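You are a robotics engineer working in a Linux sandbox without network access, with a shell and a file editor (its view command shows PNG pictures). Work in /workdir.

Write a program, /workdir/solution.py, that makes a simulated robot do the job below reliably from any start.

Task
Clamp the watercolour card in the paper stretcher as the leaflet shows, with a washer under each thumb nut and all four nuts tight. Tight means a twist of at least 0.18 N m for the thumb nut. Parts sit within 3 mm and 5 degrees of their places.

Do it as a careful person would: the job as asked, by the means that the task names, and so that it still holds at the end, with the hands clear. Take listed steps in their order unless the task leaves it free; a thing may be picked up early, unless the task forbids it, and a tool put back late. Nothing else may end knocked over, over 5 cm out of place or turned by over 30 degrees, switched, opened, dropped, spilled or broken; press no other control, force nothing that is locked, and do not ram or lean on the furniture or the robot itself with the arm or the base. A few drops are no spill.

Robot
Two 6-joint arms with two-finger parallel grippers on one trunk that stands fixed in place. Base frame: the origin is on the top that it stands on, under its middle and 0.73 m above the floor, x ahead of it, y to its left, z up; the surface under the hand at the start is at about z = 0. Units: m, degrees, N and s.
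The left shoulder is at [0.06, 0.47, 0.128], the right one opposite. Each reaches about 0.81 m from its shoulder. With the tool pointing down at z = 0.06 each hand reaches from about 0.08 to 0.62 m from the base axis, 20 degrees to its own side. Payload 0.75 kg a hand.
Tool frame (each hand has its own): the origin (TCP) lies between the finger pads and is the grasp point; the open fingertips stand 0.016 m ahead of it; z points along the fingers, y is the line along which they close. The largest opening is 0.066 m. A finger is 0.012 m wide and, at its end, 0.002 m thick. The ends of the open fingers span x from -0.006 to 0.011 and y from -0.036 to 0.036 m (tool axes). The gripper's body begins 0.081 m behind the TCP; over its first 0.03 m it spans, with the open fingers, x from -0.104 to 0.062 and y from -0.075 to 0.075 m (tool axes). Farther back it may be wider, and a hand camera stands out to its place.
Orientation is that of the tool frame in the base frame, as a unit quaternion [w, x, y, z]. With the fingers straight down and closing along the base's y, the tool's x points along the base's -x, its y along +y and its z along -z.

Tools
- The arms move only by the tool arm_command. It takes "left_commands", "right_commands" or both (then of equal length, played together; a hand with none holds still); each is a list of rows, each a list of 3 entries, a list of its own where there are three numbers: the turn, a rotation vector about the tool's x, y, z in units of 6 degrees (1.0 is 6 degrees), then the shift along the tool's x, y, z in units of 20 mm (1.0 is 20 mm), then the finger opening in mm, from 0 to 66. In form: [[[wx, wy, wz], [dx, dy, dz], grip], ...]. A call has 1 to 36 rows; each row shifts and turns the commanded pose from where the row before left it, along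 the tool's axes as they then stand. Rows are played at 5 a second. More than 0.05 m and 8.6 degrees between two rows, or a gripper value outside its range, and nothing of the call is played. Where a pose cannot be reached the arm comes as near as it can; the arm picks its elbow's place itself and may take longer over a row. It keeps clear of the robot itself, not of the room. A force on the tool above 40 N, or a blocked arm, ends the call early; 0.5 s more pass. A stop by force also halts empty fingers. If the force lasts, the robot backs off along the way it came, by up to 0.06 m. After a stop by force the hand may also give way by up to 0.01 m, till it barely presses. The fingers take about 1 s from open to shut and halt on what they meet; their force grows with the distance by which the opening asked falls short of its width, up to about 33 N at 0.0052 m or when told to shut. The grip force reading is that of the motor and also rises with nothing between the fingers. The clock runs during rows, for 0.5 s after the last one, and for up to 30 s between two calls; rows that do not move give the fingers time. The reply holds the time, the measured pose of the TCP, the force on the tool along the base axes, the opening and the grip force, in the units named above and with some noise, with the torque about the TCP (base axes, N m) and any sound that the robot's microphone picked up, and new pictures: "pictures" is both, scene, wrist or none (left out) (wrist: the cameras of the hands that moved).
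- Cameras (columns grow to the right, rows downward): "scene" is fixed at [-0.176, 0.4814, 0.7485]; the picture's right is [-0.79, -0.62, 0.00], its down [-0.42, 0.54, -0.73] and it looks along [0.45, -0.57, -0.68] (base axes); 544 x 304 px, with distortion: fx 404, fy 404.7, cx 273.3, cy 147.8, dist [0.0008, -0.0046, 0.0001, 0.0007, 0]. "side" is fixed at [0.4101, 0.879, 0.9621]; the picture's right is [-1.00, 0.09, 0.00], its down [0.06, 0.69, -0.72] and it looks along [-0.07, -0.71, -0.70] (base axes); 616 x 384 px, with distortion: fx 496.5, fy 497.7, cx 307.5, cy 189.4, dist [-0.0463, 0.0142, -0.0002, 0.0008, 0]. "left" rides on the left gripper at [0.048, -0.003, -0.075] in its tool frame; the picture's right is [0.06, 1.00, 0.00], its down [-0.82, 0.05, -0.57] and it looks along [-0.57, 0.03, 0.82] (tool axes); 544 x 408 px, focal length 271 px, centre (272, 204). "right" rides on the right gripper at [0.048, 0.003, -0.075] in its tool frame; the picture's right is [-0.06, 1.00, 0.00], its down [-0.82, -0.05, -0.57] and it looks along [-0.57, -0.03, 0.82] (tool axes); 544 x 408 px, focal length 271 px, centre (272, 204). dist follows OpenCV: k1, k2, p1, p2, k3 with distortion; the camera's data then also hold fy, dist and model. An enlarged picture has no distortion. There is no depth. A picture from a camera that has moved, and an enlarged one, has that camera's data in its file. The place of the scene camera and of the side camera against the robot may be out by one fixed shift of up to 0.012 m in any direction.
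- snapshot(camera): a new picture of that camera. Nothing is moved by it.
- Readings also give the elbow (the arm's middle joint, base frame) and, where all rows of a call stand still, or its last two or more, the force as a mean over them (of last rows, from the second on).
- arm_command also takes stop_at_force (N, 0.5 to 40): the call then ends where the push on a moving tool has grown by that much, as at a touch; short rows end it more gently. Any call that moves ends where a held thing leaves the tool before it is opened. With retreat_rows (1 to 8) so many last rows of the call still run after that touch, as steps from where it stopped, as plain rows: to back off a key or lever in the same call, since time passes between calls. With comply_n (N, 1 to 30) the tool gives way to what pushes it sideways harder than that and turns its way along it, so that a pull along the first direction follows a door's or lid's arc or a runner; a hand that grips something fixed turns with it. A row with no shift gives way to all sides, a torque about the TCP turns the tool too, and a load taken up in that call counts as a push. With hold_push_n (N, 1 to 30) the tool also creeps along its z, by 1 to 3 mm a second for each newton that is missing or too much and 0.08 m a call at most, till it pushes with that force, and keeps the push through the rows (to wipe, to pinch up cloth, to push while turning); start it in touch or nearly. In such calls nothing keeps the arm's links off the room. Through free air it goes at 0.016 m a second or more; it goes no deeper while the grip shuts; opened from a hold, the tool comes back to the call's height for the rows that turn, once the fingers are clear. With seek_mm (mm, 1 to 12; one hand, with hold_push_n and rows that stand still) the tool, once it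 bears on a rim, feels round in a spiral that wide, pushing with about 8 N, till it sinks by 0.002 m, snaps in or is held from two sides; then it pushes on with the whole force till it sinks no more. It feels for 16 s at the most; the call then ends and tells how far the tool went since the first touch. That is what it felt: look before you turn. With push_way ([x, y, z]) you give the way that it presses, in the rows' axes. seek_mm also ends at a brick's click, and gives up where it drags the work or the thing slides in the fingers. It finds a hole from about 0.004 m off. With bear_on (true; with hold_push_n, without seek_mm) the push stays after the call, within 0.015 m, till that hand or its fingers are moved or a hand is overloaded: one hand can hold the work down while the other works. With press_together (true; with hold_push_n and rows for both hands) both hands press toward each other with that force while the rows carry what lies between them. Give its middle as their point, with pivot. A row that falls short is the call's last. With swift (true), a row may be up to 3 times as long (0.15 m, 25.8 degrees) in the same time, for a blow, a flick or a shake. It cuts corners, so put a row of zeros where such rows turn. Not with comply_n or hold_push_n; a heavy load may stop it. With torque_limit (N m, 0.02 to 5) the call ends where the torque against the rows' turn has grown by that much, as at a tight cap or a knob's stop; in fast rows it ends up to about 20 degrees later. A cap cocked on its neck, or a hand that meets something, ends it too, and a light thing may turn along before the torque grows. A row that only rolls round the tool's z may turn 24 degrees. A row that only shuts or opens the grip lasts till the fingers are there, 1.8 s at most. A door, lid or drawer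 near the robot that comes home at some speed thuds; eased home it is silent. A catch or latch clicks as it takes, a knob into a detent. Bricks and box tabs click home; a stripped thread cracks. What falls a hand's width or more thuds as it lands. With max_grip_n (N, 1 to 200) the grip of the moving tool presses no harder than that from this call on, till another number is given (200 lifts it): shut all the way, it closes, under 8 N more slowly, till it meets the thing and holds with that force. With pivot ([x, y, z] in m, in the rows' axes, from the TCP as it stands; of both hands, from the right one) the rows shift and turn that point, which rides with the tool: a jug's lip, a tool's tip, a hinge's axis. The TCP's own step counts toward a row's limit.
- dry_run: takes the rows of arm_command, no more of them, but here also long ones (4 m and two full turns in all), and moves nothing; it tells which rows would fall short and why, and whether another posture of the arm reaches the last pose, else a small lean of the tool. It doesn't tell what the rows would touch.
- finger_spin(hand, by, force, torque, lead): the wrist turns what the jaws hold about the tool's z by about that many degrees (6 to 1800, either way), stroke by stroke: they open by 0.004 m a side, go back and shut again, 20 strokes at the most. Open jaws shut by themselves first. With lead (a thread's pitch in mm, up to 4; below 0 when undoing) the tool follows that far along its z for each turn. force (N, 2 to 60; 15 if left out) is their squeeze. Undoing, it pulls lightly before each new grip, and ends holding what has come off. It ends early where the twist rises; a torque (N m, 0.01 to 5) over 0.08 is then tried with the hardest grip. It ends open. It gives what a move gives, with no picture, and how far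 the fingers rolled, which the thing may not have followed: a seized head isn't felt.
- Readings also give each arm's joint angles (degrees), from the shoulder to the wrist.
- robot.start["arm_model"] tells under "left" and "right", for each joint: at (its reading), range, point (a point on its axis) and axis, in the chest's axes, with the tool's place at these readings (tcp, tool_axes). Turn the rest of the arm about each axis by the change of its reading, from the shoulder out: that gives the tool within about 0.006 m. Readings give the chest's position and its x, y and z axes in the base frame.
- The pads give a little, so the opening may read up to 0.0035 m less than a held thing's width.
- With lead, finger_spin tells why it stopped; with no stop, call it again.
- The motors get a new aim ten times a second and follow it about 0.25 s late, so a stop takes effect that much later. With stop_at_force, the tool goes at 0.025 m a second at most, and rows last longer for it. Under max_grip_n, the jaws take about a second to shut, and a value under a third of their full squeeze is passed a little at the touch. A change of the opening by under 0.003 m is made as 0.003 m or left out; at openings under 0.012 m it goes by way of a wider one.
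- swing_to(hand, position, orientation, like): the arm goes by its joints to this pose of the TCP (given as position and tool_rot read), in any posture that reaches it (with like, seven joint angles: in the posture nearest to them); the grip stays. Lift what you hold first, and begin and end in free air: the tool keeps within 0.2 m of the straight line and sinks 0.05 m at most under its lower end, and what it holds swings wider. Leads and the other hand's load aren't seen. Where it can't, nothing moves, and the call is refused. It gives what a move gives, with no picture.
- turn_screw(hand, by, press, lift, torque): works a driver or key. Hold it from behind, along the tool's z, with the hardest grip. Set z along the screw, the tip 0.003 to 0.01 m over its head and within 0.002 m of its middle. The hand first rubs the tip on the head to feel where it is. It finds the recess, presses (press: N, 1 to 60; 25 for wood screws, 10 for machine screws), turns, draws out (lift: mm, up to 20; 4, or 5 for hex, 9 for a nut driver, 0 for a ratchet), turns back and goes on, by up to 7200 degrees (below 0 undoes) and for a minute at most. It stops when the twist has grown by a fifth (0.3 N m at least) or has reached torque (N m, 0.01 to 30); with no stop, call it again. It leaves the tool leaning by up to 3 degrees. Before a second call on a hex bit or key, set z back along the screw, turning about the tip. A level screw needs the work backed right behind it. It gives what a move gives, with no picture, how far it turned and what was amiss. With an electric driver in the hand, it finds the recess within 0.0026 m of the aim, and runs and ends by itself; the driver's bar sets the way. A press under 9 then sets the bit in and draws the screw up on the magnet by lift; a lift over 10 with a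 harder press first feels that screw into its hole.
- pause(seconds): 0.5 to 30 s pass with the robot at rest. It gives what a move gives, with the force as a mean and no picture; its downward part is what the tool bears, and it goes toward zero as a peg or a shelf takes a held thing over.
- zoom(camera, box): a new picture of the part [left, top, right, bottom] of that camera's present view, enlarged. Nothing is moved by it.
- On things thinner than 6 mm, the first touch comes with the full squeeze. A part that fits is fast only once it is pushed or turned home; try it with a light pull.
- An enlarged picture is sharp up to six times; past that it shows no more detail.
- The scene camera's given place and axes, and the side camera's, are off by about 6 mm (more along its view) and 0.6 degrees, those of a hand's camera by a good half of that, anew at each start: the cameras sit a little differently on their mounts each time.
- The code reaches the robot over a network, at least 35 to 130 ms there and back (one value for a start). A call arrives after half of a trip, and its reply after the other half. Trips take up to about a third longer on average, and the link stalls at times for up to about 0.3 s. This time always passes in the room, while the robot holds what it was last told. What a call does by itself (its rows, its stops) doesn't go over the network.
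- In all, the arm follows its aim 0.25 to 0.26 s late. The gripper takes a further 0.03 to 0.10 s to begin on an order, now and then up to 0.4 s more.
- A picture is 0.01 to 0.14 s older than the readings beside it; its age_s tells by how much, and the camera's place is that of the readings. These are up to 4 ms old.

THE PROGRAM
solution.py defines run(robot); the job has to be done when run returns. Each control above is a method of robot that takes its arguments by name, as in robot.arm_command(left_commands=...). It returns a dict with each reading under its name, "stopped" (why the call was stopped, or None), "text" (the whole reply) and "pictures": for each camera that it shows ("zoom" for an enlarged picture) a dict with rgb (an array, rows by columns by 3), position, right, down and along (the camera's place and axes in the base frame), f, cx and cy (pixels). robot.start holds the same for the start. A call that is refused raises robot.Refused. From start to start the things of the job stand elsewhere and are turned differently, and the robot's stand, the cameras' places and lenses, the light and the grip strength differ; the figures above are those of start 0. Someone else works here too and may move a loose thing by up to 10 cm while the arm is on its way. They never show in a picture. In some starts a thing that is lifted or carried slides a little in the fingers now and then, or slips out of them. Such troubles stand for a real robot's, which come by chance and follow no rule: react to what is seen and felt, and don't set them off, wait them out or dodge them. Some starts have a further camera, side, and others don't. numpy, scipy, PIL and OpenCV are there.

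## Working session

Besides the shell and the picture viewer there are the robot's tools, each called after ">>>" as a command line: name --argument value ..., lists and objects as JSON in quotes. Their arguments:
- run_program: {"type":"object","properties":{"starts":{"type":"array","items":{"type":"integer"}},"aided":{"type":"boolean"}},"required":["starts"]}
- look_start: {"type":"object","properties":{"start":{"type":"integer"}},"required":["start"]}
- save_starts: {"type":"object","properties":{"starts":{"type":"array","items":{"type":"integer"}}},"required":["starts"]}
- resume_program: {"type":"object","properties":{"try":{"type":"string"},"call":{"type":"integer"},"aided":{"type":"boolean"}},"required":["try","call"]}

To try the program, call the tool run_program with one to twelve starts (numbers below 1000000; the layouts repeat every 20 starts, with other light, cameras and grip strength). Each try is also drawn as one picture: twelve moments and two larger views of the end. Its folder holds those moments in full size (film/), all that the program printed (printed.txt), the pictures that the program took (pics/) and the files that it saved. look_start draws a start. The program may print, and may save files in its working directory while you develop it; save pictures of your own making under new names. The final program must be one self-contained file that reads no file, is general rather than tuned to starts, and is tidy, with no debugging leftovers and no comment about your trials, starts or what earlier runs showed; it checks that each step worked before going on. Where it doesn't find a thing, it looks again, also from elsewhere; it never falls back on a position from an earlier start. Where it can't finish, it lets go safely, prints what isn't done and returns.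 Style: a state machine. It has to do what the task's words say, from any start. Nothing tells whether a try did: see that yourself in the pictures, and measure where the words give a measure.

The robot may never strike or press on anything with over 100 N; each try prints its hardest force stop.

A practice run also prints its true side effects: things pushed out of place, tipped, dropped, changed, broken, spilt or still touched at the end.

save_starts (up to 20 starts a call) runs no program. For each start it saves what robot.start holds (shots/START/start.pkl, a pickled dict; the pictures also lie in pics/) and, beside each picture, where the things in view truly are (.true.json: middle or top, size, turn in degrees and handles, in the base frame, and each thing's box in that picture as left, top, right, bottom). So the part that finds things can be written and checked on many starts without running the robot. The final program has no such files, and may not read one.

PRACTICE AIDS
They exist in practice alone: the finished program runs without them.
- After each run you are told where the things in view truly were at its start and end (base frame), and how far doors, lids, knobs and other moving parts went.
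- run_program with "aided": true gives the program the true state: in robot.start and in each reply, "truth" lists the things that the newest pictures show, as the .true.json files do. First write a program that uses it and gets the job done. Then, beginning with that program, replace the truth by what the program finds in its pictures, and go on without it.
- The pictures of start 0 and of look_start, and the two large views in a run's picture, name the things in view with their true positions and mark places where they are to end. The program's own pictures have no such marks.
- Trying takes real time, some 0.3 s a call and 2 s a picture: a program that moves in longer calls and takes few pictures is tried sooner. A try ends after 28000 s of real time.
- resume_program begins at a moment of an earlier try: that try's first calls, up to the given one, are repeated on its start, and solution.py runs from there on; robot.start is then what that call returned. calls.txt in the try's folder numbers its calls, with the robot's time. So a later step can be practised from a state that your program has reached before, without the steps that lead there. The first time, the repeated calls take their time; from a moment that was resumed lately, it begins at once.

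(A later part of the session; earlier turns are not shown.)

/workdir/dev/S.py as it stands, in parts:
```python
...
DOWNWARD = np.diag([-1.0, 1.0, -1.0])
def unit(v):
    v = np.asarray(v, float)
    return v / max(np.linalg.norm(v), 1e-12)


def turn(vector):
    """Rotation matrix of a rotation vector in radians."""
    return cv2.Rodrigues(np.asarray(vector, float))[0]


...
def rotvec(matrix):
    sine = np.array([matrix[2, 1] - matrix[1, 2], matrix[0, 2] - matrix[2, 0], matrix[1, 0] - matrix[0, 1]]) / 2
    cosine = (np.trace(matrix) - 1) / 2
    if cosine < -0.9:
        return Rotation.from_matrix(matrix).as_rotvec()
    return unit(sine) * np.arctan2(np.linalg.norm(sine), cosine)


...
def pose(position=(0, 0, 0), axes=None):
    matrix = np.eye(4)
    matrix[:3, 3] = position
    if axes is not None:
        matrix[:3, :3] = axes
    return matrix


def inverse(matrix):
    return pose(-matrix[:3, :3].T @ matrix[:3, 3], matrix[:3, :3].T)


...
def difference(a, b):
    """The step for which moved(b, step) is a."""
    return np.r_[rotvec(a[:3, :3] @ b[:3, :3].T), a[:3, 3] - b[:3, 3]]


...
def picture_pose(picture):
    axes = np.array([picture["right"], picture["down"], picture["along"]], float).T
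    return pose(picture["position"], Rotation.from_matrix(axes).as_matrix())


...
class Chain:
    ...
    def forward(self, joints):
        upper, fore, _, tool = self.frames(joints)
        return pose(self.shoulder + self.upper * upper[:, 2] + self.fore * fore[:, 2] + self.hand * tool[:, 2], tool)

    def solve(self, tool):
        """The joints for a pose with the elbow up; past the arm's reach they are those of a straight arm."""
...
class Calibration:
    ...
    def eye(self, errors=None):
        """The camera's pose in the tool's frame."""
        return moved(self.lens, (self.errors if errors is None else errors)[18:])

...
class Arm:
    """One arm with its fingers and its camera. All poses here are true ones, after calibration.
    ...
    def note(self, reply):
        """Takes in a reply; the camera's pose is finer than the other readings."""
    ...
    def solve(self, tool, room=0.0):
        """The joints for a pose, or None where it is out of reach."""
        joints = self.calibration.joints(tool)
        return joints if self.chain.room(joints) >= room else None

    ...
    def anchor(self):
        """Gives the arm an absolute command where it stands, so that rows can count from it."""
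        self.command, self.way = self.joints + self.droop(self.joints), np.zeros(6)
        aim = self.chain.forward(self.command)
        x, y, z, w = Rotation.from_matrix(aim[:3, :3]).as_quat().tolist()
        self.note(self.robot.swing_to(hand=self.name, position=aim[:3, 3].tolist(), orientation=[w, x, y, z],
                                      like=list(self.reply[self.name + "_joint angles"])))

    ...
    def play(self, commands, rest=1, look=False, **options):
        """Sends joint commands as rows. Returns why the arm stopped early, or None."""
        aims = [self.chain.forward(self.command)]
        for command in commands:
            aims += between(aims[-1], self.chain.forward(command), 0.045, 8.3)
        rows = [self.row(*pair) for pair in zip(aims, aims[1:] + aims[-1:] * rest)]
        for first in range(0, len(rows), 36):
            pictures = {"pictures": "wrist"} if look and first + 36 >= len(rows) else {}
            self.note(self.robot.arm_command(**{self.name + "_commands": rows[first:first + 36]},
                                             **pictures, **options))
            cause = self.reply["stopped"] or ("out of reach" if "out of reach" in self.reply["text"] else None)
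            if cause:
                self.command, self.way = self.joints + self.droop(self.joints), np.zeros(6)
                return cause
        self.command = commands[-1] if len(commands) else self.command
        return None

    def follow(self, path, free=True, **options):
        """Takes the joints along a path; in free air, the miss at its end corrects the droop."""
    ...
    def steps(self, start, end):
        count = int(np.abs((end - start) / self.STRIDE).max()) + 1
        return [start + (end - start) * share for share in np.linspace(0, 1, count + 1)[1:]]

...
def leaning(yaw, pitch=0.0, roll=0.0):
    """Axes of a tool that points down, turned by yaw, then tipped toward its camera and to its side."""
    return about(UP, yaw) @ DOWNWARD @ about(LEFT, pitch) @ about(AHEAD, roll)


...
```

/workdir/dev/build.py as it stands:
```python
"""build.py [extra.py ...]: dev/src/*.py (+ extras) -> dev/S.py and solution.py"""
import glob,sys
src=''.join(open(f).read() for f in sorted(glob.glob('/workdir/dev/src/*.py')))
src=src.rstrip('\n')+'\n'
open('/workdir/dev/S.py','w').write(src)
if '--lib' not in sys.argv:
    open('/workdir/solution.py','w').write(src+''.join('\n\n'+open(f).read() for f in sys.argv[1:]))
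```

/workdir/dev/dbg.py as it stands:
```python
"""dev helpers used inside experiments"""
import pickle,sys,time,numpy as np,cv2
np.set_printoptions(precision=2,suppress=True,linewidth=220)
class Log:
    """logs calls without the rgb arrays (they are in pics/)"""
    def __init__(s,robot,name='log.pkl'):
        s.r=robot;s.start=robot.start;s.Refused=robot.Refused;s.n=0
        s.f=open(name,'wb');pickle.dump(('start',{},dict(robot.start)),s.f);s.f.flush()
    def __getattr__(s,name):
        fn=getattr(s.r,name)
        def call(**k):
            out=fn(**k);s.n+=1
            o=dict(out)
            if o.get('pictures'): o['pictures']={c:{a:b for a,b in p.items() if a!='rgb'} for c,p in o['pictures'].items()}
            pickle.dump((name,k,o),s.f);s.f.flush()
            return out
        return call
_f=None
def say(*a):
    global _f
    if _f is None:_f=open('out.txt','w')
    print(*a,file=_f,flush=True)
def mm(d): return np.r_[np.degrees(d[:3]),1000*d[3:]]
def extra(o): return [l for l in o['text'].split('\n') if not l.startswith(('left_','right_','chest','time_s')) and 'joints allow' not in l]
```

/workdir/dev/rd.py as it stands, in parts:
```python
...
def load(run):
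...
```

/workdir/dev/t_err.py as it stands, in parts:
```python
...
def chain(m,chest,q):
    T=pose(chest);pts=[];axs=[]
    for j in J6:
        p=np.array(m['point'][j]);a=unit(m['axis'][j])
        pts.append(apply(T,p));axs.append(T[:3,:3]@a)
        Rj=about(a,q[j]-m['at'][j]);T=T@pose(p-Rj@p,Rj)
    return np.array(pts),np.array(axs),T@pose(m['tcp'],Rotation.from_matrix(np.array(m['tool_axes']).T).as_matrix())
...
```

```bash
cd /workdir; cat runs/009_start0/out.txt
```

```text
joint 6 step 0.06 slack0 [-0.18 -1.6  -0.02  0.12 -0.24  0.37]
  q1 -1 -1 -2 -2 -6 -6 -7 -7 -8 -9 -10 -11 -11 -12 -10 -10 -10 -10 -8 -9 -9 -7
  q2 -25 -27 -29 -31 -38 -39 -40 -41 -43 -44 -46 -45 -47 -46 -44 -44 -45 -46 -49 -48 -49 -51
  q3 38 41 43 47 49 48 51 50 51 51 52 50 52 52 51 52 51 50 51 49 50 45
  q4 4 4 4 4 15 16 16 16 16 17 17 17 18 18 2 2 1 1 1 0 0 11
  q5 -51 -52 -52 -53 -49 -48 -49 -47 -47 -47 -47 -45 -42 -45 -30 -31 -30 -30 -29 -28 -30 -22
  q6 0 1 1 2 45 45 45 47 47 47 47 47 48 47 128 128 128 129 130 130 130 134
joint 5 step 0.06 slack0 [-0.09 -1.11 -0.41  0.02 -0.22  0.28]
  q1 0 -1 -1 -1 -2 -2 -3 -3 -4 -4 -4 -5 -5 -6 -6 -8 -8 -8 -9 -9 -5 -5
  q2 -1 -1 -1 -2 -4 -4 -6 -6 -11 -11 -12 -14 -14 -15 -15 -16 -17 -17 -19 -19 -21 -21
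  q3 0 -3 -5 -5 -3 -3 -1 0 9 9 9 10 10 12 12 10 9 9 10 10 16 16
  q4 0 0 1 1 1 1 1 2 -3 -3 -3 -4 -4 -5 -5 -11 -12 -12 -12 -12 4 7
  q5 0 1 5 5 0 0 0 -1 32 32 32 33 33 33 33 71 73 73 74 74 91 95
  q6 1 0 1 2 2 3 2 3 9 10 11 11 12 12 12 10 10 10 9 9 5 5
joint 4 step 0.06 slack0 [ 0.01 -0.93 -0.52  0.29  0.05  0.28]
  q2 0 0 -1 -2 -3 -1 -2 -3 -4 -5 -6 -8 -9 -8 -9 -10 -10 -9 -11 -12 -12 -14
  q3 0 0 2 1 -1 3 5 6 8 10 11 13 14 12 11 10 11 8 6 7 7 9
  q4 0 1 1 1 45 66 67 67 67 67 68 68 90 91 90 91 91 92 150 138 138 151
  q5 0 0 -1 1 8 -21 -21 -21 -20 -20 -20 -21 -8 8 9 10 9 11 15 0 1 15
joint 1 step 0.06 slack0 [ 0.4  -0.76 -0.64 -0.08 -0.12  0.18]
  q1 0 1 2 7 8 9 21 22 23 24 57 58 58 60 60 70 73 82 81 82 108 110
  q2 1 0 1 1 0 -1 -1 -2 -3 -4 -6 -8 -8 -8 -9 -7 -9 -5 -10 -10 -10 -11
  q3 -2 -2 -4 -2 1 2 1 2 5 5 7 10 9 9 9 12 15 3 11 12 10 8
  q4 4 4 4 8 8 9 7 8 8 8 3 4 4 5 5 5 5 5 8 8 -7 -9
  q5 8 9 9 -18 -22 -22 -20 -20 -22 -20 3 1 2 1 0 -24 -24 -15 -49 -48 -11 -7
  q6 -1 -1 -1 -5 -6 -6 -5 -5 -5 -5 -6 -6 -7 -6 -7 -6 -5 -7 -8 -8 -8 -7
joint 2 step 0.06 slack0 [ 0.59 -0.05 -0.79  0.01  0.12  0.24]
  q1 1 2 3 3 2 11 15 16 14 16 16 17 17 21 21 22 22 21 22 23 23 21
  q2 5 5 6 5 16 22 24 41 49 49 53 56 57 61 63 64 101 104 115 116 117 135
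  q3 -1 1 1 10 8 8 5 7 14 12 14 12 13 17 17 19 13 9 12 10 11 11
  q4 0 0 0 -1 -7 -7 -6 -7 -8 -8 -8 -8 -9 -7 -7 -7 24 24 24 25 25 19
  q5 -5 -6 -17 -22 -21 -23 -18 -5 11 12 10 11 11 -12 -11 -25 17 18 16 17 16 32
  q6 0 -1 -1 -2 -4 -5 -1 -1 -8 -7 -8 -8 -9 -4 -5 -5 -5 -6 -7 -6 -6 -8
joint 3 step 0.06 slack0 [ 0.39 -0.12 -0.5  -0.18 -0.06  0.6 ]
  q1 0 1 2 2 2 3 5 8 8 7 7 8 9 11 12 12 12 12 13 14 16 17
  q2 0 1 0 -1 0 1 2 1 0 3 1 2 2 3 6 7 7 8 11 11 14 14
  q3 4 9 17 20 33 60 61 68 71 81 79 81 83 84 89 90 94 98 126 130 135 135
  q4 0 -2 -7 -7 -5 -9 -9 -13 -13 -12 -16 -16 -16 -17 -17 -20 -20 -20 -19 -19 -22 -22
  q5 -1 -3 -7 -7 -19 -24 -23 -14 -13 -19 10 10 2 2 -2 -1 -1 -1 -7 -7 8 3
  q6 0 1 4 4 1 3 4 8 8 6 6 7 7 8 8 8 8 8 8 8 11 12
joint 6 step 0.4 slack0 [ 0.23 -0.22 -0.59 -0.03 -0.21  0.77]
  q1 1 2 7 4 8 4 5 7 6 9
  q2 0 4 4 6 3 1 9 7 8 5
  q3 2 -4 -3 2 0 7 0 6 1 6
  q4 1 -1 -6 -4 16 13 13 8 8 2
  q5 -1 23 -4 15 -4 -25 -1 -16 12 1
  q6 1 89 139 177 181 258 291 327 354 386
joint 6 step 0.8 slack0 [ 0.15 -0.3  -0.67 -0.05 -0.39  0.81]
  q3 -2 1 7 7 6 1 9 2
  q4 -1 -1 -3 -7 -6 -6 -5 -3
  q5 -6 -5 -11 -10 -9 -5 -13 -9
  q6 72 152 230 308 403 490 570 649
joint 5 step 0.4 slack0 [ 0.11 -0.31 -0.73 -0.03 -0.07  0.52]
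  q4 -4 -5 11 8 4 0 -3 -5 -5 0
  q5 47 90 119 155 192 243 286 342 341 405
joint 5 step 0.8 slack0 [ 0.08 -0.33 -0.74 -0.02 -0.24  0.51]
  q5 44 144 243 285 377 479 527 623
creep [-0.09 -1.18 -1.46 -0.32 -0.37 -0.07]
0 187.0 [-0.01 -0.02 -0.05 -0.01 -0.03 -0.02]
1 187.8 [-0.03 -0.05 -0.04 -0.01 -0.05 -0.03]
2 188.6 [-0.04 -0.06 -0.07 -0.01 -0.06 -0.04]
5 189.4 [-0.04 -0.09 -0.07 -0.01 -0.07 -0.04]
15 190.2 [-0.05 -0.1  -0.15 -0.03 -0.03 -0.04]
30 191.1 [-0.05 -0.11 -0.2  -0.03 -0.03 -0.04]
```

```bash
cd /workdir; python3 - <<'E'
p='/workdir/dev/src/50_arm.py';s=open(p).read()
s=s.replace('''        rows = [self.row(*pair) for pair in zip(aims, aims[1:] + aims[-1:] * rest)]
''','''        aims += aims[-1:] * rest
        rows = [self.row(*pair) for pair in zip(aims, aims[1:])]
''')
open(p,'w').write(s)
E
python3 dev/build.py --lib; cat > dev/t_q.py <<'E'
import sys,pickle; sys.path.insert(0,'/workdir/dev')
from S import *; from rd import *
np.set_printoptions(precision=2,suppress=True,linewidth=220)
class R: pass
def series(run):
    L=load(run);r=R();r.start=L[0][2];a=Arm(r,'right');A=[];Q=[];aim=None
    for n,k,o in L[1:]:
        if n=='swing_to':
            if aim is not None: break
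            w,x,y,z=k['orientation'];aim=pose(k['position'],Rotation.from_quat([x,y,z,w]).as_matrix());continue
        for row in k['right_commands']: aim=aim@pose(np.array(row[1])*0.02,turn(np.radians(np.array(row[0])*6)))
        a.note(o);A.append(aim);Q.append(a.joints)
    return a,A,np.array(Q)
if __name__=='__main__':
  for run in ('009_start0','007_start0'):
    a,A,Q=series(run)
    C=np.array([a.chain.solve(t) for t in A]);dC=np.degrees(np.diff(C,axis=0));small=np.abs(dC).max(1)<0.1
    y=(np.degrees(np.diff(Q,axis=0))-dC)[small]
    def test(name,f):
        Cq=np.array([a.chain.solve(f(t)) for t in A]);x=np.degrees(np.diff(Cq-C,axis=0))[small]
        c=[np.corrcoef(x[:,j],y[:,j])[0,1] if x[:,j].std()>1e-9 else 0 for j in range(6)]
        return np.mean(c[3:])+np.mean(c[:3]),name,np.array(c)
    res=[]
    rd=lambda v,r:np.round(np.asarray(v)/r)*r
    for r in (0.001,0.002,0.005,0.01,0.02):
        res.append(test(f'quat {r}',lambda t:pose(t[:3,3],Rotation.from_quat(rd(Rotation.from_matrix(t[:3,:3]).as_quat(),r)).as_matrix())))
        res.append(test(f'rotvec {r}',lambda t:pose(t[:3,3],turn(rd(rotvec(t[:3,:3]),r)))))
        res.append(test(f'mat {r}',lambda t:pose(t[:3,3],Rotation.from_matrix(rd(t[:3,:3],r)).as_matrix())))
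        res.append(test(f'pos {r/10}',lambda t:pose(rd(t[:3,3],r/10),t[:3,:3])))
    for r in (0.1,0.25,0.5,0.573,1):
        for seq in ('xyz','zyx','zyz'):
            res.append(test(f'euler {seq} {r}',lambda t:pose(t[:3,3],Rotation.from_euler(seq,rd(Rotation.from_matrix(t[:3,:3]).as_euler(seq,True),r),True).as_matrix())))
    print(run,small.sum(),y.std(0))
    for s in sorted(res,key=lambda s:-s[0])[:4]: print('  ',s[1],s[2])
E
python3 dev/t_q.py
```

```text
009_start0 138 [0.04 0.04 0.05 0.08 0.11 0.08]
   euler zyz 0.573 [-0.02  0.25 -0.01  0.28  0.1  -0.01]
   euler zyz 1 [ 0.02  0.3   0.07  0.07  0.12 -0.06]
   mat 0.005 [ 0.09  0.16 -0.01  0.27  0.06 -0.06]
   euler xyz 1 [ 0.01  0.36  0.08 -0.12  0.13 -0.03]
007_start0 40 [0.04 0.04 0.06 0.08 0.12 0.05]
   mat 0.005 [ 0.36  0.19  0.35 -0.21  0.31  0.33]
   euler zyz 1 [-0.05  0.66 -0.2   0.1   0.6  -0.13]
   euler xyz 0.573 [-0.1   0.13  0.14  0.38  0.37 -0.05]
   euler zyz 0.573 [-0.2   0.13  0.13  0.38  0.35  0.01]
```

```bash
cd /workdir; cat > dev/t_q2.py <<'E'
from t_q import *
from itertools import permutations
for run in ('009_start0','007_start0'):
    a,A,Q=series(run)
    C=np.array([a.chain.solve(t) for t in A]);dC=np.degrees(np.diff(C,axis=0));small=np.abs(dC).max(1)<0.1
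    y=(np.degrees(np.diff(Q,axis=0))-dC)[small]
    def test(name,f):
        Cq=np.array([a.chain.solve(f(t)) for t in A]);x=np.degrees(np.diff(Cq-C,axis=0))[small]
        c=[np.corrcoef(x[:,j],y[:,j])[0,1] if x[:,j].std()>1e-9 else 0 for j in range(6)]
        return np.mean(c[3:])+np.mean(c[:3]),name,np.array(c)
    res=[]
    rd=lambda v,r:np.round(np.asarray(v)/r)*r
    def gs(M,i,j):
        u=unit(M[:,i]);v=unit(M[:,j]-u*(u@M[:,j]));k=3-i-j;O=np.zeros((3,3));O[:,i]=u;O[:,j]=v;O[:,k]=np.cross(O[:,(k+1)%3],O[:,(k+2)%3]);return O
    for r in (0.005,0.01,0.02):
      for pr in (1e-6,0.0005,0.001,0.002):
        for i,j in permutations(range(3),2):
            res.append(test(f'cols {i}{j} {r} {pr}',lambda t:pose(rd(t[:3,3],pr),gs(rd(t[:3,:3],r),i,j))))
            res.append(test(f'rows {i}{j} {r} {pr}',lambda t:pose(rd(t[:3,3],pr),gs(rd(t[:3,:3].T,r),i,j).T)))
    print(run)
    for s in sorted(res,key=lambda s:-s[0])[:4]: print('  ',s[1],s[2])
a,A,Q=series('009_start0')
for k in list(range(2,25))+list(range(25,72,1))[:24]:
    print(k,np.degrees(rotvec(A[k][:3,:3]@DOWNWARD.T)),np.degrees(rotvec(a.chain.forward(Q[k])[:3,:3]@DOWNWARD.T)),1000*(a.chain.forward(Q[k])[:3,3]-A[k][:3,3]))
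E
cd dev; python3 t_q2.py
```

```text
009_start0
   cols 02 0.005 0.0005 [ 0.03  0.11  0.05  0.31  0.1  -0.04]
   cols 02 0.005 1e-06 [ 0.1   0.09  0.    0.3   0.12 -0.04]
   rows 12 0.005 1e-06 [ 0.1   0.09  0.01  0.28  0.12 -0.04]
   rows 12 0.005 0.0005 [ 0.04  0.11  0.06  0.28  0.1  -0.04]
007_start0
   cols 12 0.005 1e-06 [0.37 0.3  0.17 0.09 0.29 0.26]
   cols 12 0.005 0.001 [0.31 0.1  0.12 0.1  0.34 0.32]
   rows 02 0.005 1e-06 [0.25 0.27 0.19 0.04 0.25 0.22]
   rows 02 0.005 0.001 [0.28 0.06 0.12 0.05 0.36 0.28]
2 [ 1.38 -1.21 -2.08] [ 0.22 -0.31 -1.46] [ -1.17   0.04 -11.51]
3 [ 1.38 -1.21 -2.14] [ 0.21 -0.3  -1.47] [ -1.28  -0.07 -11.51]
4 [ 1.38 -1.21 -2.2 ] [ 0.22 -0.29 -1.48] [ -1.29  -0.18 -11.52]
5 [ 1.38 -1.2  -2.26] [ 0.22 -0.29 -1.49] [ -1.39  -0.29 -11.52]
6 [ 1.38 -1.2  -2.32] [ 0.28 -0.21 -1.99] [ -1.63  -0.42 -11.19]
7 [ 1.38 -1.2  -2.38] [ 0.29 -0.21 -2.  ] [ -1.63  -0.42 -11.09]
8 [ 1.38 -1.2  -2.44] [ 0.3  -0.21 -2.01] [ -1.63  -0.52 -11.09]
9 [ 1.38 -1.2  -2.5 ] [ 0.3  -0.22 -2.03] [ -1.63  -0.53 -10.99]
10 [ 1.38 -1.2  -2.56] [ 0.31 -0.22 -2.04] [ -1.63  -0.64 -10.89]
11 [ 1.38 -1.2  -2.62] [ 0.31 -0.22 -2.05] [ -1.63  -0.64 -10.89]
12 [ 1.38 -1.2  -2.68] [ 0.32 -0.22 -2.06] [ -1.63  -0.74 -10.79]
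13 [ 1.38 -1.2  -2.74] [ 0.32 -0.22 -2.07] [ -1.53  -0.74 -10.69]
14 [ 1.38 -1.2  -2.8 ] [ 0.3  -0.19 -2.08] [ -1.67  -0.88 -10.71]
15 [ 1.38 -1.2  -2.86] [ 0.31 -0.2  -2.09] [ -1.56  -0.87 -10.81]
16 [ 1.38 -1.2  -2.92] [ 0.09 -0.21 -2.83] [ -1.62  -1.48 -10.88]
17 [ 1.39 -1.2  -2.98] [ 0.1  -0.21 -2.82] [ -1.61  -1.47 -10.88]
18 [ 1.39 -1.2  -3.04] [ 0.1  -0.23 -2.83] [ -1.59  -1.46 -10.77]
19 [ 1.39 -1.19 -3.1 ] [ 0.11 -0.24 -2.83] [ -1.58  -1.46 -10.66]
20 [ 1.39 -1.19 -3.16] [ 0.11 -0.24 -2.83] [ -1.67  -1.46 -10.55]
21 [ 1.39 -1.19 -3.22] [ 0.12 -0.25 -2.84] [ -1.56  -1.45 -10.44]
22 [ 1.39 -1.19 -3.28] [ 0.13 -0.26 -2.84] [ -1.55  -1.44 -10.44]
23 [ 1.39 -1.19 -3.34] [ 0.2  -0.19 -2.89] [ -1.95  -1.09 -10.01]
24 [-0.13  0.11 -3.34] [-1.46  1.24 -2.96] [-2.18 -1.51 -9.73]
25 [-0.17  0.15 -3.34] [-1.45  1.23 -2.97] [-2.03 -1.35 -9.63]
26 [-0.22  0.19 -3.34] [-1.44  1.22 -2.98] [-1.78 -1.18 -9.52]
27 [-0.27  0.23 -3.34] [-1.45  1.23 -2.98] [-1.66 -1.06 -9.43]
28 [-0.31  0.27 -3.34] [-1.44  1.23 -2.99] [-1.5  -0.89 -9.33]
29 [-0.36  0.31 -3.34] [-1.4  1.2 -3. ] [-1.33 -0.7  -9.32]
30 [-0.4   0.35 -3.34] [-1.4   1.2  -3.01] [-1.19 -0.55 -9.32]
31 [-0.45  0.38 -3.34] [-1.4   1.2  -3.02] [-1.05 -0.5  -9.32]
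32 [-0.49  0.42 -3.34] [-1.4   1.2  -3.02] [-0.91 -0.35 -9.32]
33 [-0.54  0.46 -3.34] [-1.7   1.41 -3.09] [-1.66 -1.54 -9.36]
34 [-0.58  0.5  -3.34] [-1.71  1.41 -3.1 ] [-1.52 -1.39 -9.36]
35 [-0.63  0.54 -3.34] [-1.71  1.4  -3.1 ] [-1.37 -1.25 -9.36]
36 [-0.68  0.58 -3.34] [-1.71  1.4  -3.11] [-1.23 -1.2  -9.26]
37 [-0.72  0.62 -3.34] [-1.71  1.4  -3.12] [-1.09 -1.06 -9.26]
38 [-0.77  0.66 -3.34] [-1.72  1.4  -3.13] [-0.95 -1.01 -9.26]
39 [-0.81  0.7  -3.34] [-1.72  1.39 -3.13] [-0.8  -0.87 -9.26]
40 [-0.86  0.74 -3.34] [-2.03  1.58 -3.12] [-1.22 -1.9  -9.08]
41 [-0.9   0.77 -3.34] [-2.03  1.57 -3.12] [-1.07 -1.75 -8.98]
42 [-0.95  0.81 -3.34] [-2.03  1.57 -3.12] [-0.93 -1.59 -8.98]
43 [-0.99  0.85 -3.34] [-2.03  1.57 -3.12] [-0.78 -1.54 -8.88]
44 [-1.04  0.89 -3.34] [-2.03  1.57 -3.12] [-0.64 -1.38 -8.89]
45 [-1.09  0.93 -3.34] [-2.09  1.83 -3.07] [-1.74 -1.37 -8.99]
46 [-1.13  0.97 -3.34] [-2.1   1.88 -3.08] [-1.77 -1.23 -9.04]
47 [ 0.14  2.45 -3.8 ] [-1.1   3.14 -3.5 ] [-0.65 -2.31 -8.96]
48 [ 0.17  2.49 -3.81] [-1.1   3.14 -3.5 ] [-0.51 -2.45 -8.97]
```

```bash
cd /workdir; cat > dev/x2.py <<'E'
import sys; sys.path.insert(0,'/workdir/dev')
from dbg import *
def run(robot):
    robot=Log(robot);a=Arm(robot,'right');a.anchor()
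    g=a.chain.solve(pose([0.33,-0.17,0.13],leaning(0)))
    a.follow(a.steps(a.joints,g),look=True,rest=2)
    def sw(c):
        aim=a.chain.forward(c);x,y,z,w=Rotation.from_matrix(aim[:3,:3]).as_quat().tolist()
        like=np.insert(np.degrees(c)+[0,-11.25,11.25,0,0,0],2,0).tolist()
        a.note(robot.swing_to(hand='right',position=aim[:3,3].tolist(),orientation=[w,x,y,z],like=like));a.command=c
        o=robot.snapshot(camera='right');a.joints=a.chain.solve(picture_pose(o['pictures']['right'])@inverse(a.calibration.lens))
    def ramp_(j,step,n,f):
        e=np.eye(6)[j]
        f(a.command+np.radians(2.0)*e)
        q0=a.joints;c0=a.command;R=[];t=a.reply['time_s']
        for k in range(n):
            f(a.command+np.radians(step)*e);R.append(np.degrees(a.joints-q0))
        R=np.array(R);say('joint',j+1,'step',step,'slack0',np.degrees(c0-q0),a.reply['time_s']-t)
        for i in range(6):
            if i==j or np.abs(R[:,i]).max()>0.07: say('  q%d'%(i+1),' '.join('%d'%round(100*x) for x in R[:,i]))
    for j in (5,4,0): ramp_(j,0.06,22,sw)
    say(extra(a.reply))
    say('with long rests')
    for j in (4,0): ramp_(j,0.06,22,lambda c:a.play([c],look=True,rest=6))
E
python3 dev/build.py dev/x2.py
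```

```text
(no output)
```

>>> run_program --starts '[0]'

```text
start 0: the program ran to its end; ended at 160 s after 186 calls; force stops 0; side effects: none; picture: runs/010_start0/film.png
truly, at the start (base frame, m): watercolour card middle [0.42, 0.222, 0.041], turned -90.0 degrees; long clamp bar middle [0.36, -0.243, 0.02], turned 0.0 degrees; short clamp bar middle [0.36, -0.363, 0.02], turned 0.0 degrees; long clamp bar middle [0.282, -0.285, 0.02], turned -179.0 degrees; short clamp bar middle [0.303, -0.471, 0.02], turned 139.0 degrees; washer middle [0.3, 0.307, 0.022], turned -90.0 degrees; washer middle [0.3, 0.25, 0.022], turned -90.0 degrees; washer middle [0.3, 0.193, 0.022], turned -90.0 degrees; washer middle [0.3, 0.136, 0.022], turned -90.0 degrees; thumb nut middle [0.185, -0.024, 0.008], turned -5.0 degrees; thumb nut middle [0.186, 0.149, 0.011], turned -155.0 degrees; thumb nut middle [0.202, -0.095, 0.02], turned 50.0 degrees; thumb nut middle [0.51, 0.069, 0.02], turned 65.0 degrees; stretcher base middle [0.36, -0.058, 0.041], turned -90.0 degrees; stretcher parts board middle [0.36, -0.058, 0.02], turned -90.0 degrees; brush handle middle [0.33, 0.417, 0.053], turned -90.0 degrees
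truly, at the end (base frame, m): watercolour card middle [0.42, 0.222, 0.041], turned -90.0 degrees; long clamp bar middle [0.36, -0.243, 0.02], turned 0.0 degrees; short clamp bar middle [0.36, -0.363, 0.02], turned 0.0 degrees; long clamp bar middle [0.282, -0.285, 0.02], turned -179.0 degrees; short clamp bar middle [0.303, -0.471, 0.02], turned 139.0 degrees; washer middle [0.3, 0.307, 0.022], turned -90.0 degrees; washer middle [0.3, 0.25, 0.022], turned -90.0 degrees; washer middle [0.3, 0.193, 0.022], turned -90.0 degrees; washer middle [0.3, 0.136, 0.022], turned -90.0 degrees; thumb nut middle [0.185, -0.024, 0.008], turned -5.0 degrees; thumb nut middle [0.186, 0.149, 0.011], turned -155.0 degrees; thumb nut middle [0.202, -0.095, 0.02], turned 50.0 degrees; thumb nut middle [0.51, 0.069, 0.02], turned 65.0 degrees; stretcher base middle [0.36, -0.058, 0.041], turned -90.0 degrees; stretcher parts board middle [0.36, -0.058, 0.02], turned -90.0 degrees; brush handle middle [0.33, 0.417, 0.053], turned -90.0 degrees
```

```bash
cd /workdir; cat runs/010_start0/out.txt
```

```text
joint 6 step 0.06 slack0 [-0.15 -1.54 -0.12  0.11 -0.18  0.21] 20.200000000000003
  q2 -1 -4 -25 -27 -30 -31 -34 -35 -34 -35 -37 -38 -39 -40 -41 -42 -43 -44 -44 -45 -46 -47
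  q3 2 4 31 35 38 40 44 46 50 49 50 51 50 50 52 51 51 44 45 44 43 42
  q4 0 -1 2 2 2 3 3 3 14 14 15 15 15 16 16 16 16 -1 -2 -2 -2 -2
  q5 0 1 -46 -47 -47 -47 -48 -48 -53 -52 -51 -53 -52 -50 -51 -50 -51 -28 -29 -29 -28 -27
  q6 0 1 3 4 4 4 5 5 49 50 49 50 51 52 52 52 53 131 131 132 132 132
joint 5 step 0.06 slack0 [-0.09 -1.06 -0.54  0.07  0.03  0.16] 20.099999999999998
  q2 -1 -1 -2 -5 -5 -5 -7 -6 -8 -8 -9 -10 -10 -11 -11 -12 -13 -15 -14 -15 -19 -18
  q3 -1 0 -1 2 1 2 2 4 3 4 3 4 4 5 3 2 2 3 3 3 9 7
  q4 0 0 0 0 1 0 1 -8 -9 -9 -9 -10 -10 -10 11 11 11 12 12 12 7 7
  q5 1 1 2 1 2 2 3 56 56 55 56 54 54 54 89 90 89 90 90 90 130 129
joint 1 step 0.06 slack0 [ 0.17 -0.92 -0.54  0.07  0.09  0.04] 20.1
  q1 1 1 1 2 2 15 16 28 28 30 35 57 64 76 83 84 89 89 90 91 102 104
  q2 -2 -2 -2 -4 -4 -8 -6 -8 -9 -8 -4 -6 -7 -11 -13 -11 -8 -8 -7 -8 -7 -8
  q3 2 2 2 3 3 2 0 4 3 3 3 1 3 6 8 6 -1 -1 -4 -3 -1 -3
  q4 2 2 3 3 3 1 1 0 0 0 19 -2 -2 -4 -4 -4 11 12 12 12 13 13
  q5 -5 -5 -6 -5 -6 -3 -3 -5 -3 -4 9 -1 -1 -3 -4 -4 15 14 16 15 13 15
  q6 1 0 -1 -1 -2 2 2 0 0 1 2 5 6 6 8 9 12 11 11 11 11 12
[]
with long rests
joint 5 step 0.06 slack0 [ 0.32 -0.82 -0.54 -0.05  0.36 -0.07] 44.3
  q1 1 9 11 13 15 15 15 18 18 19 19 19 19 20 21 22 21 21 21 20 20 18
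  q2 -2 0 0 -2 -2 -4 -2 -3 -7 -7 -7 -8 -9 -10 -11 -10 -11 -12 -12 -13 -13 -13
  q3 5 4 4 7 7 10 5 9 10 7 8 9 8 10 12 7 6 5 5 7 9 5
  q4 0 -10 -11 -12 -12 -13 -13 -13 -11 -10 -9 -9 -8 -7 -19 -4 -3 -3 -2 -2 -1 -15
  q5 -1 22 22 23 23 23 27 26 84 84 84 83 84 84 113 131 132 132 132 132 131 160
joint 1 step 0.06 slack0 [ 0.47 -0.67 -0.62 -0.06  0.06 -0.04] 44.69999999999999
  q1 1 3 5 7 30 32 33 35 51 52 57 59 61 70 72 103 105 105 107 109 111 120
  q2 1 1 1 2 8 8 10 10 8 11 9 10 10 17 19 21 23 18 19 20 20 22
  q3 -3 -4 -5 -8 -20 -22 -24 -26 -22 -27 -28 -28 -31 -36 -41 -47 -50 -41 -42 -42 -42 -43
  q4 0 1 2 2 -3 -2 -1 -1 -2 -1 8 8 9 13 13 8 9 10 11 11 12 14
  q5 1 1 2 5 23 25 24 27 25 26 29 28 31 29 31 50 44 36 36 35 35 33
  q6 -1 -1 -2 -2 -2 -3 -4 -4 -2 -2 -5 -6 -6 -8 -8 -5 -4 -8 -8 -8 -8 -8
```

```bash
cd /workdir; cat > dev/t_q3.py <<'E'
from t_q import *
L=load('010_start0');r=R();r.start=L[0][2];a=Arm(r,'right');aim=None;rows=[]
for i,(n,k,o) in enumerate(L[1:]):
    if n=='swing_to':
        w,x,y,z=k['orientation'];aim=pose(k['position'],Rotation.from_quat([x,y,z,w]).as_matrix());W=np.r_[o['right_ft_torque'],o['right_force']];continue
    if n=='arm_command':
        for row in k['right_commands']: aim=aim@pose(np.array(row[1])*0.02,turn(np.radians(np.array(row[0])*6)))
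        W=np.r_[o['right_ft_torque'],o['right_force']]
    q=a.chain.solve(picture_pose(o['pictures']['right'])@inverse(a.calibration.lens));T=a.chain.forward(q)
    J=np.array([difference(a.chain.forward(q+1e-6*e),T)/1e-6 for e in np.eye(6)])
    rows.append((aim,np.degrees(a.chain.solve(aim)),np.degrees(q),J@W))
for k in list(range(1,24))+list(range(70,len(rows)))[:46]:
    aim,c,q,t=rows[k];print(k,'c-q',c-q,'tau',t,'q',q-rows[70 if k>60 else 1][2])
E
cd dev; python3 t_q3.py
```

```text
1 c-q [-0.15 -1.54 -0.12  0.11 -0.18  0.21] tau [ 0.14 -0.04 -1.37  0.04 -0.99 -0.06] q [0. 0. 0. 0. 0. 0.]
2 c-q [-0.14 -1.52 -0.14  0.11 -0.18  0.27] tau [ 0.39  0.11 -1.27  0.15 -1.01 -0.08] q [-0.01 -0.01  0.02 -0.    0.   -0.  ]
3 c-q [-0.14 -1.49 -0.16  0.11 -0.19  0.33] tau [-0.09  0.01 -1.26 -0.08 -0.93 -0.08] q [-0.01 -0.04  0.04 -0.01  0.01  0.01]
4 c-q [-0.14 -1.29 -0.43  0.09  0.28  0.37] tau [ 0.18 -0.12 -1.86 -0.01 -1.2  -0.1 ] q [-0.01 -0.25  0.31  0.02 -0.46  0.03]
5 c-q [-0.14 -1.26 -0.47  0.08  0.29  0.42] tau [ 0.24 -0.11 -2.29  0.   -1.5  -0.08] q [-0.01 -0.27  0.35  0.02 -0.47  0.04]
6 c-q [-0.14 -1.24 -0.5   0.08  0.29  0.47] tau [ 0.33 -0.23 -1.82 -0.01 -1.11 -0.13] q [-0.01 -0.3   0.38  0.02 -0.47  0.04]
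7 c-q [-0.13 -1.23 -0.52  0.08  0.29  0.53] tau [-0.29 -0.15 -2.07 -0.26 -1.35 -0.1 ] q [-0.02 -0.31  0.4   0.03 -0.47  0.04]
8 c-q [-0.13 -1.2  -0.56  0.08  0.3   0.59] tau [ 0.08  0.01 -1.83 -0.08 -1.26 -0.09] q [-0.02 -0.34  0.44  0.03 -0.48  0.05]
9 c-q [-0.12 -1.19 -0.58  0.07  0.31  0.65] tau [ 0.18 -0.12 -1.5  -0.03 -0.98 -0.08] q [-0.03 -0.35  0.46  0.03 -0.48  0.05]
10 c-q [-0.15 -1.19 -0.62 -0.03  0.35  0.27] tau [ 0.22  0.29 -0.46 -0.01 -0.5  -0.12] q [-0.   -0.34  0.5   0.14 -0.53  0.49]
11 c-q [-0.14 -1.18 -0.62 -0.04  0.34  0.32] tau [ 0.19  0.25 -0.88  0.01 -0.78 -0.09] q [-0.   -0.35  0.49  0.14 -0.52  0.5 ]
12 c-q [-0.13 -1.16 -0.63 -0.04  0.33  0.38] tau [ 0.24  0.58 -0.13 -0.01 -0.41 -0.08] q [-0.02 -0.37  0.5   0.15 -0.51  0.49]
13 c-q [-0.13 -1.16 -0.64 -0.04  0.35  0.43] tau [ 0.22  0.62 -0.23 -0.02 -0.5  -0.07] q [-0.02 -0.38  0.51  0.15 -0.53  0.5 ]
14 c-q [-0.13 -1.15 -0.63 -0.05  0.34  0.48] tau [ 0.63  0.45 -0.33  0.23 -0.49 -0.08] q [-0.02 -0.39  0.5   0.15 -0.52  0.51]
15 c-q [-0.13 -1.14 -0.62 -0.05  0.32  0.54] tau [ 0.09  0.05 -0.71 -0.04 -0.56 -0.06] q [-0.02 -0.4   0.5   0.16 -0.5   0.52]
16 c-q [-0.12 -1.12 -0.64 -0.05  0.33  0.6 ] tau [ 0.09 -0.08 -0.53 -0.08 -0.37 -0.09] q [-0.03 -0.41  0.52  0.16 -0.51  0.52]
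17 c-q [-0.12 -1.12 -0.63 -0.05  0.32  0.65] tau [-0.16  0.12 -0.36 -0.15 -0.35 -0.1 ] q [-0.03 -0.42  0.51  0.16 -0.5   0.52]
18 c-q [-0.11 -1.11 -0.64 -0.06  0.33  0.7 ] tau [ 0.01  0.42 -0.32 -0.07 -0.46 -0.08] q [-0.04 -0.43  0.51  0.16 -0.51  0.53]
19 c-q [-0.09 -1.1  -0.56  0.12  0.11 -0.02] tau [-0.25  0.39 -0.11 -0.12 -0.36 -0.09] q [-0.06 -0.44  0.44 -0.01 -0.28  1.31]
20 c-q [-0.09 -1.1  -0.57  0.12  0.12  0.04] tau [-0.04  0.39 -0.44 -0.07 -0.56 -0.09] q [-0.06 -0.44  0.45 -0.02 -0.29  1.31]
21 c-q [-0.09 -1.09 -0.56  0.12  0.11  0.1 ] tau [ 0.01  0.23 -0.31  0.03 -0.38 -0.07] q [-0.06 -0.45  0.44 -0.02 -0.29  1.32]
22 c-q [-0.09 -1.08 -0.55  0.13  0.1   0.15] tau [-0.26  0.4  -0.29 -0.09 -0.41 -0.04] q [-0.06 -0.46  0.43 -0.02 -0.28  1.32]
23 c-q [-0.09 -1.07 -0.55  0.13  0.09  0.21] tau [-0.4   0.2  -0.27 -0.18 -0.33 -0.06] q [-0.06 -0.47  0.42 -0.02 -0.27  1.32]
70 c-q [ 0.32 -0.82 -0.54 -0.05  0.36 -0.07] tau [-0.07 -0.44 -0.86 -0.1  -0.46  0.01] q [0. 0. 0. 0. 0. 0.]
71 c-q [ 0.3  -0.8  -0.59 -0.06  0.43 -0.06] tau [-0.09 -0.24 -0.79 -0.08 -0.47  0.01] q [ 0.01 -0.02  0.05  0.   -0.01 -0.01]
72 c-q [ 0.23 -0.82 -0.57  0.05  0.26 -0.07] tau [-0.12  0.26  0.1   0.02 -0.14  0.02] q [ 0.09  0.    0.04 -0.1   0.22 -0.  ]
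73 c-q [ 0.21 -0.82 -0.58  0.06  0.32 -0.06] tau [-0.29 -0.11 -0.84 -0.12 -0.57  0.02] q [ 0.11 -0.    0.04 -0.11  0.22 -0.01]
74 c-q [ 0.18 -0.8  -0.6   0.07  0.37 -0.07] tau [-0.04  0.25 -0.41  0.03 -0.42  0.04] q [ 0.13 -0.02  0.07 -0.12  0.23 -0.  ]
75 c-q [ 0.17 -0.8  -0.61  0.07  0.43 -0.06] tau [-0.07  0.01 -0.44 -0.03 -0.35  0.01] q [ 0.15 -0.02  0.07 -0.12  0.23 -0.01]
76 c-q [ 0.16 -0.78 -0.64  0.07  0.49 -0.05] tau [ 0.36 -0.5  -0.62  0.2  -0.17 -0.01] q [ 0.15 -0.04  0.1  -0.13  0.23 -0.02]
77 c-q [ 0.17 -0.8  -0.59  0.07  0.51 -0.05] tau [-0.08 -0.13 -0.57  0.02 -0.35  0.01] q [ 0.15 -0.02  0.05 -0.13  0.27 -0.02]
78 c-q [ 0.14 -0.79 -0.62  0.07  0.58 -0.05] tau [ 0.32 -0.11 -0.93  0.23 -0.61  0.03] q [ 0.18 -0.03  0.09 -0.13  0.26 -0.02]
79 c-q [ 0.14 -0.75 -0.63  0.05  0.06 -0.04] tau [ 0.08  0.12  0.6  -0.05  0.4  -0.03] q [ 0.18 -0.07  0.1  -0.11  0.84 -0.03]
80 c-q [ 0.13 -0.75 -0.61  0.04  0.12 -0.04] tau [-0.16 -0.05  0.3  -0.13  0.3   0.02] q [ 0.19 -0.07  0.07 -0.1   0.84 -0.03]
81 c-q [ 0.13 -0.75 -0.61  0.04  0.18 -0.04] tau [-0.17  0.13 -0.19 -0.09 -0.23  0.02] q [ 0.19 -0.07  0.08 -0.09  0.84 -0.03]
82 c-q [ 0.12 -0.74 -0.63  0.03  0.25 -0.04] tau [ 0.17 -0.01 -0.18  0.   -0.14 -0.02] q [ 0.19 -0.08  0.09 -0.09  0.83 -0.03]
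83 c-q [ 0.13 -0.73 -0.62  0.03  0.3  -0.04] tau [ 0.09 -0.26 -0.16 -0.01  0.03 -0.01] q [ 0.19 -0.09  0.08 -0.08  0.84 -0.03]
84 c-q [ 0.12 -0.72 -0.63  0.02  0.36 -0.05] tau [ 0.03 -0.05 -0.01 -0.08 -0.02 -0.01] q [ 0.2  -0.1   0.1  -0.07  0.84 -0.02]
85 c-q [ 0.11 -0.71 -0.66  0.14  0.13 -0.07] tau [ 0.01  0.25  0.02  0.02 -0.21 -0.07] q [ 0.21 -0.11  0.12 -0.19  1.13 -0.  ]
86 c-q [ 0.1  -0.72 -0.61 -0.01  0.01 -0.06] tau [-0.09 -0.01  0.28 -0.01  0.17  0.05] q [ 0.22 -0.1   0.07 -0.04  1.31 -0.01]
87 c-q [ 0.1  -0.71 -0.6  -0.02  0.06 -0.05] tau [-0.29  0.47  0.42 -0.19 -0.02 -0.02] q [ 0.21 -0.11  0.06 -0.03  1.32 -0.02]
88 c-q [ 0.11 -0.7  -0.59 -0.03  0.12 -0.05] tau [0.04 0.21 0.27 0.01 0.03 0.01] q [ 0.21 -0.12  0.05 -0.03  1.32 -0.02]
89 c-q [ 0.11 -0.7  -0.59 -0.03  0.18 -0.05] tau [ 0.36 -0.01 -0.36  0.18 -0.23  0.02] q [ 0.21 -0.12  0.05 -0.02  1.32 -0.02]
90 c-q [ 0.12 -0.69 -0.61 -0.04  0.24 -0.04] tau [ 0.33 -0.36 -0.56  0.15 -0.12  0.03] q [ 0.2  -0.13  0.07 -0.02  1.32 -0.03]
91 c-q [ 0.12 -0.7  -0.62 -0.04  0.31 -0.04] tau [ 0.27 -0.11 -0.53  0.16 -0.25  0.04] q [ 0.2  -0.13  0.09 -0.01  1.31 -0.03]
92 c-q [ 0.14 -0.69 -0.59  0.09  0.08 -0.03] tau [ 0.27 -0.1   0.19  0.18  0.11 -0.05] q [ 0.18 -0.13  0.05 -0.15  1.6  -0.04]
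93 c-q [ 0.47 -0.67 -0.62 -0.06  0.06 -0.04] tau [-0.33  0.39  0.99 -0.2   0.41  0.  ] q [ 1.85 -0.15  0.08  0.    1.62 -0.03]
94 c-q [ 0.52 -0.68 -0.59 -0.06  0.04 -0.03] tau [-0.26  0.37  0.7  -0.21  0.25 -0.  ] q [ 1.86 -0.14  0.05  0.01  1.64 -0.04]
95 c-q [ 0.56 -0.68 -0.58 -0.07  0.05 -0.03] tau [-0.04 -0.07  0.32 -0.06  0.25  0.04] q [ 1.88 -0.14  0.04  0.01  1.63 -0.04]
96 c-q [ 0.6  -0.68 -0.56 -0.07  0.03 -0.03] tau [ 0.11 -0.05  0.22  0.05  0.14  0.05] q [ 1.9  -0.14  0.03  0.02  1.65 -0.04]
97 c-q [ 0.64 -0.69 -0.54 -0.08  0.   -0.03] tau [-0.12  0.34  0.66 -0.15  0.22 -0.03] q [ 1.92 -0.13  0.    0.02  1.67 -0.04]
98 c-q [ 0.47 -0.75 -0.42 -0.03 -0.17 -0.02] tau [-0.    0.2   0.71  0.01  0.35  0.03] q [ 2.15 -0.07 -0.12 -0.02  1.85 -0.05]
99 c-q [ 0.51 -0.76 -0.4  -0.04 -0.19 -0.01] tau [0.26 0.08 0.39 0.08 0.18 0.01] q [ 2.17 -0.07 -0.14 -0.01  1.87 -0.06]
100 c-q [ 0.56 -0.77 -0.38 -0.04 -0.19 -0.  ] tau [-0.4   0.03  0.47 -0.22  0.28  0.03] q [ 2.18 -0.05 -0.16 -0.01  1.87 -0.07]
101 c-q [ 0.6  -0.77 -0.35 -0.05 -0.21  0.  ] tau [-0.2   0.15  0.51 -0.12  0.22  0.01] q [ 2.2  -0.05 -0.18 -0.    1.89 -0.07]
102 c-q [ 0.5  -0.76 -0.4  -0.04 -0.19 -0.02] tau [-0.11  0.18  0.92 -0.13  0.49  0.01] q [ 2.36 -0.06 -0.14 -0.01  1.87 -0.05]
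103 c-q [ 0.55 -0.78 -0.35 -0.05 -0.21 -0.02] tau [-0.01  0.33  1.02 -0.02  0.51  0.02] q [ 2.37 -0.04 -0.19 -0.01  1.89 -0.05]
104 c-q [ 0.56 -0.76 -0.34 -0.13 -0.23  0.01] tau [-0.16 -0.02  0.39 -0.12  0.31  0.06] q [ 2.41 -0.06 -0.2   0.08  1.91 -0.08]
105 c-q [ 0.6  -0.77 -0.33 -0.14 -0.23  0.02] tau [-0.08  0.28  0.76 -0.06  0.44  0.06] q [ 2.43 -0.05 -0.2   0.09  1.91 -0.09]
106 c-q [ 0.64 -0.77 -0.31 -0.15 -0.25  0.02] tau [-0.11  0.35  0.89 -0.06  0.39  0.02] q [ 2.45 -0.05 -0.23  0.09  1.93 -0.09]
107 c-q [ 0.61 -0.84 -0.26 -0.19 -0.24  0.04] tau [-0.07  0.11  0.86 -0.11  0.49 -0.07] q [ 2.55  0.02 -0.28  0.13  1.92 -0.11]
108 c-q [ 0.65 -0.86 -0.21 -0.19 -0.26  0.04] tau [-0.07  0.32  0.88 -0.06  0.34 -0.01] q [ 2.57  0.04 -0.33  0.14  1.94 -0.11]
109 c-q [ 0.4  -0.89 -0.15 -0.13 -0.45  0.  ] tau [-0.1   0.44  0.9  -0.09  0.39  0.09] q [ 2.88  0.07 -0.39  0.08  2.13 -0.07]
110 c-q [ 0.44 -0.9  -0.12 -0.15 -0.38  0.  ] tau [-0.1   0.13  0.95 -0.11  0.66  0.04] q [ 2.9   0.08 -0.41  0.1   2.06 -0.07]
111 c-q [ 0.5  -0.85 -0.2  -0.15 -0.31  0.04] tau [-0.31 -0.21  0.01 -0.22  0.18 -0.  ] q [ 2.9   0.03 -0.33  0.1   1.98 -0.11]
112 c-q [ 0.54 -0.86 -0.2  -0.16 -0.31  0.04] tau [ 0.18 -0.12  0.01  0.07  0.1   0.04] q [ 2.92  0.04 -0.34  0.11  1.99 -0.11]
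113 c-q [ 0.58 -0.87 -0.2  -0.17 -0.3   0.04] tau [-0.21  0.3   0.42 -0.13  0.19  0.03] q [ 2.94  0.05 -0.34  0.11  1.97 -0.11]
114 c-q [ 0.62 -0.88 -0.19 -0.17 -0.29  0.04] tau [ 0.24 -0.16  0.08  0.06  0.2   0.02] q [ 2.96  0.05 -0.34  0.12  1.97 -0.11]
115 c-q [ 0.59 -0.89 -0.19 -0.19 -0.27  0.03] tau [-0.38 -0.16  0.39 -0.31  0.4  -0.05] q [ 3.05  0.07 -0.35  0.14  1.95 -0.1 ]
```

```bash
cd /workdir; cat > dev/t_q4.py <<'E'
from t_q import *
L=[];X=[];Y=[]
def series2(run):
    L=load(run);r=R();r.start=L[0][2];a=Arm(r,'right');aim=None;A=[];Q=[]
    for n,k,o in L[1:]:
        if n=='swing_to':
            if k['hand']!='right' or (run.startswith('007') and aim is not None): break
            w,x,y,z=k['orientation'];aim=pose(k['position'],Rotation.from_quat([x,y,z,w]).as_matrix());continue
        if n=='arm_command':
            for row in k['right_commands']: aim=aim@pose(np.array(row[1])*0.02,turn(np.radians(np.array(row[0])*6)))
        A.append(aim);Q.append(picture_pose(o['pictures']['right'])@inverse(a.calibration.lens))
    return np.array(A),np.array(Q)
D=[series2(r) for r in('007_start0','009_start0','010_start0')]
A=np.concatenate([d[0] for d in D]);Q=np.concatenate([d[1] for d in D])
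RA=Rotation.from_matrix(A[:,:3,:3]);RQ=Rotation.from_matrix(Q[:,:3,:3])
dA=(RA[1:]*RA[:-1].inv()).as_rotvec();dQ=(RQ[1:]*RQ[:-1].inv()).as_rotvec();small=np.linalg.norm(dA,axis=1)<0.003
y=(dQ-dA)[small]
G=Rotation.create_group('O');res=[]
rd=lambda v,r:np.round(v/r)*r
def score(Rq):
    x=((Rq[1:]*Rq[:-1].inv()).as_rotvec()-dA)[small]
    return (x*y).sum()/np.sqrt((x*x).sum()*(y*y).sum()+1e-30)
for yaw in range(0,360,5):
  Lf=Rotation.from_rotvec([0,0,np.radians(yaw)])
  for gi in range(24):
    if yaw%45 and gi not in (0,): continue
    M=Lf*RA*G[gi]
    for name,f in dict(rv=lambda r:Rotation.from_rotvec(rd(M.as_rotvec(),r)),q=lambda r:Rotation.from_quat(rd(M.as_quat(),r)),mat=lambda r:Rotation.from_matrix(rd(M.as_matrix(),r))).items():
        for r in (0.002,0.004,0.005,0.0078125,0.01):
            res.append((score(Lf.inv()*f(r)*G[gi].inv()),yaw,gi,name,r))
print(small.sum());[print(r) for r in sorted(res)[::-1][:8]]
big=np.linalg.norm(dQ,axis=1)>0.002
print('events',(big&small).sum(),np.degrees(np.linalg.norm(dQ[big&small],axis=1)).round(2))
E
cd dev; python3 t_q4.py
```

```text
288
(np.float64(0.15036229120436623), 0, 9, 'q', 0.01)
(np.float64(0.15036229120436612), 180, 10, 'q', 0.01)
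(np.float64(0.15036229120436606), 180, 7, 'q', 0.01)
(np.float64(0.1503622912043658), 180, 9, 'q', 0.01)
(np.float64(0.15036229120436564), 270, 13, 'q', 0.01)
(np.float64(0.15036229120436562), 270, 16, 'q', 0.01)
(np.float64(0.1503622912043655), 90, 16, 'q', 0.01)
(np.float64(0.15036229120436548), 90, 13, 'q', 0.01)
events 58 [0.36 0.26 0.17 0.49 0.39 0.16 0.72 0.43 0.21 0.39 0.5  0.77 0.37 0.37 0.27 0.44 0.32 0.25 0.16 0.58 0.19 0.2  0.27 0.44 0.2  0.12 0.31 0.48 0.13 0.32 0.3  0.14 0.79 0.34 0.22 0.16 0.26 0.27 0.23 0.41 0.46 0.79 0.56
 0.38 0.42 0.14 0.25 0.35 0.13 0.21 0.28 0.55 0.32 0.21 0.29 0.28 0.14 0.33]
```

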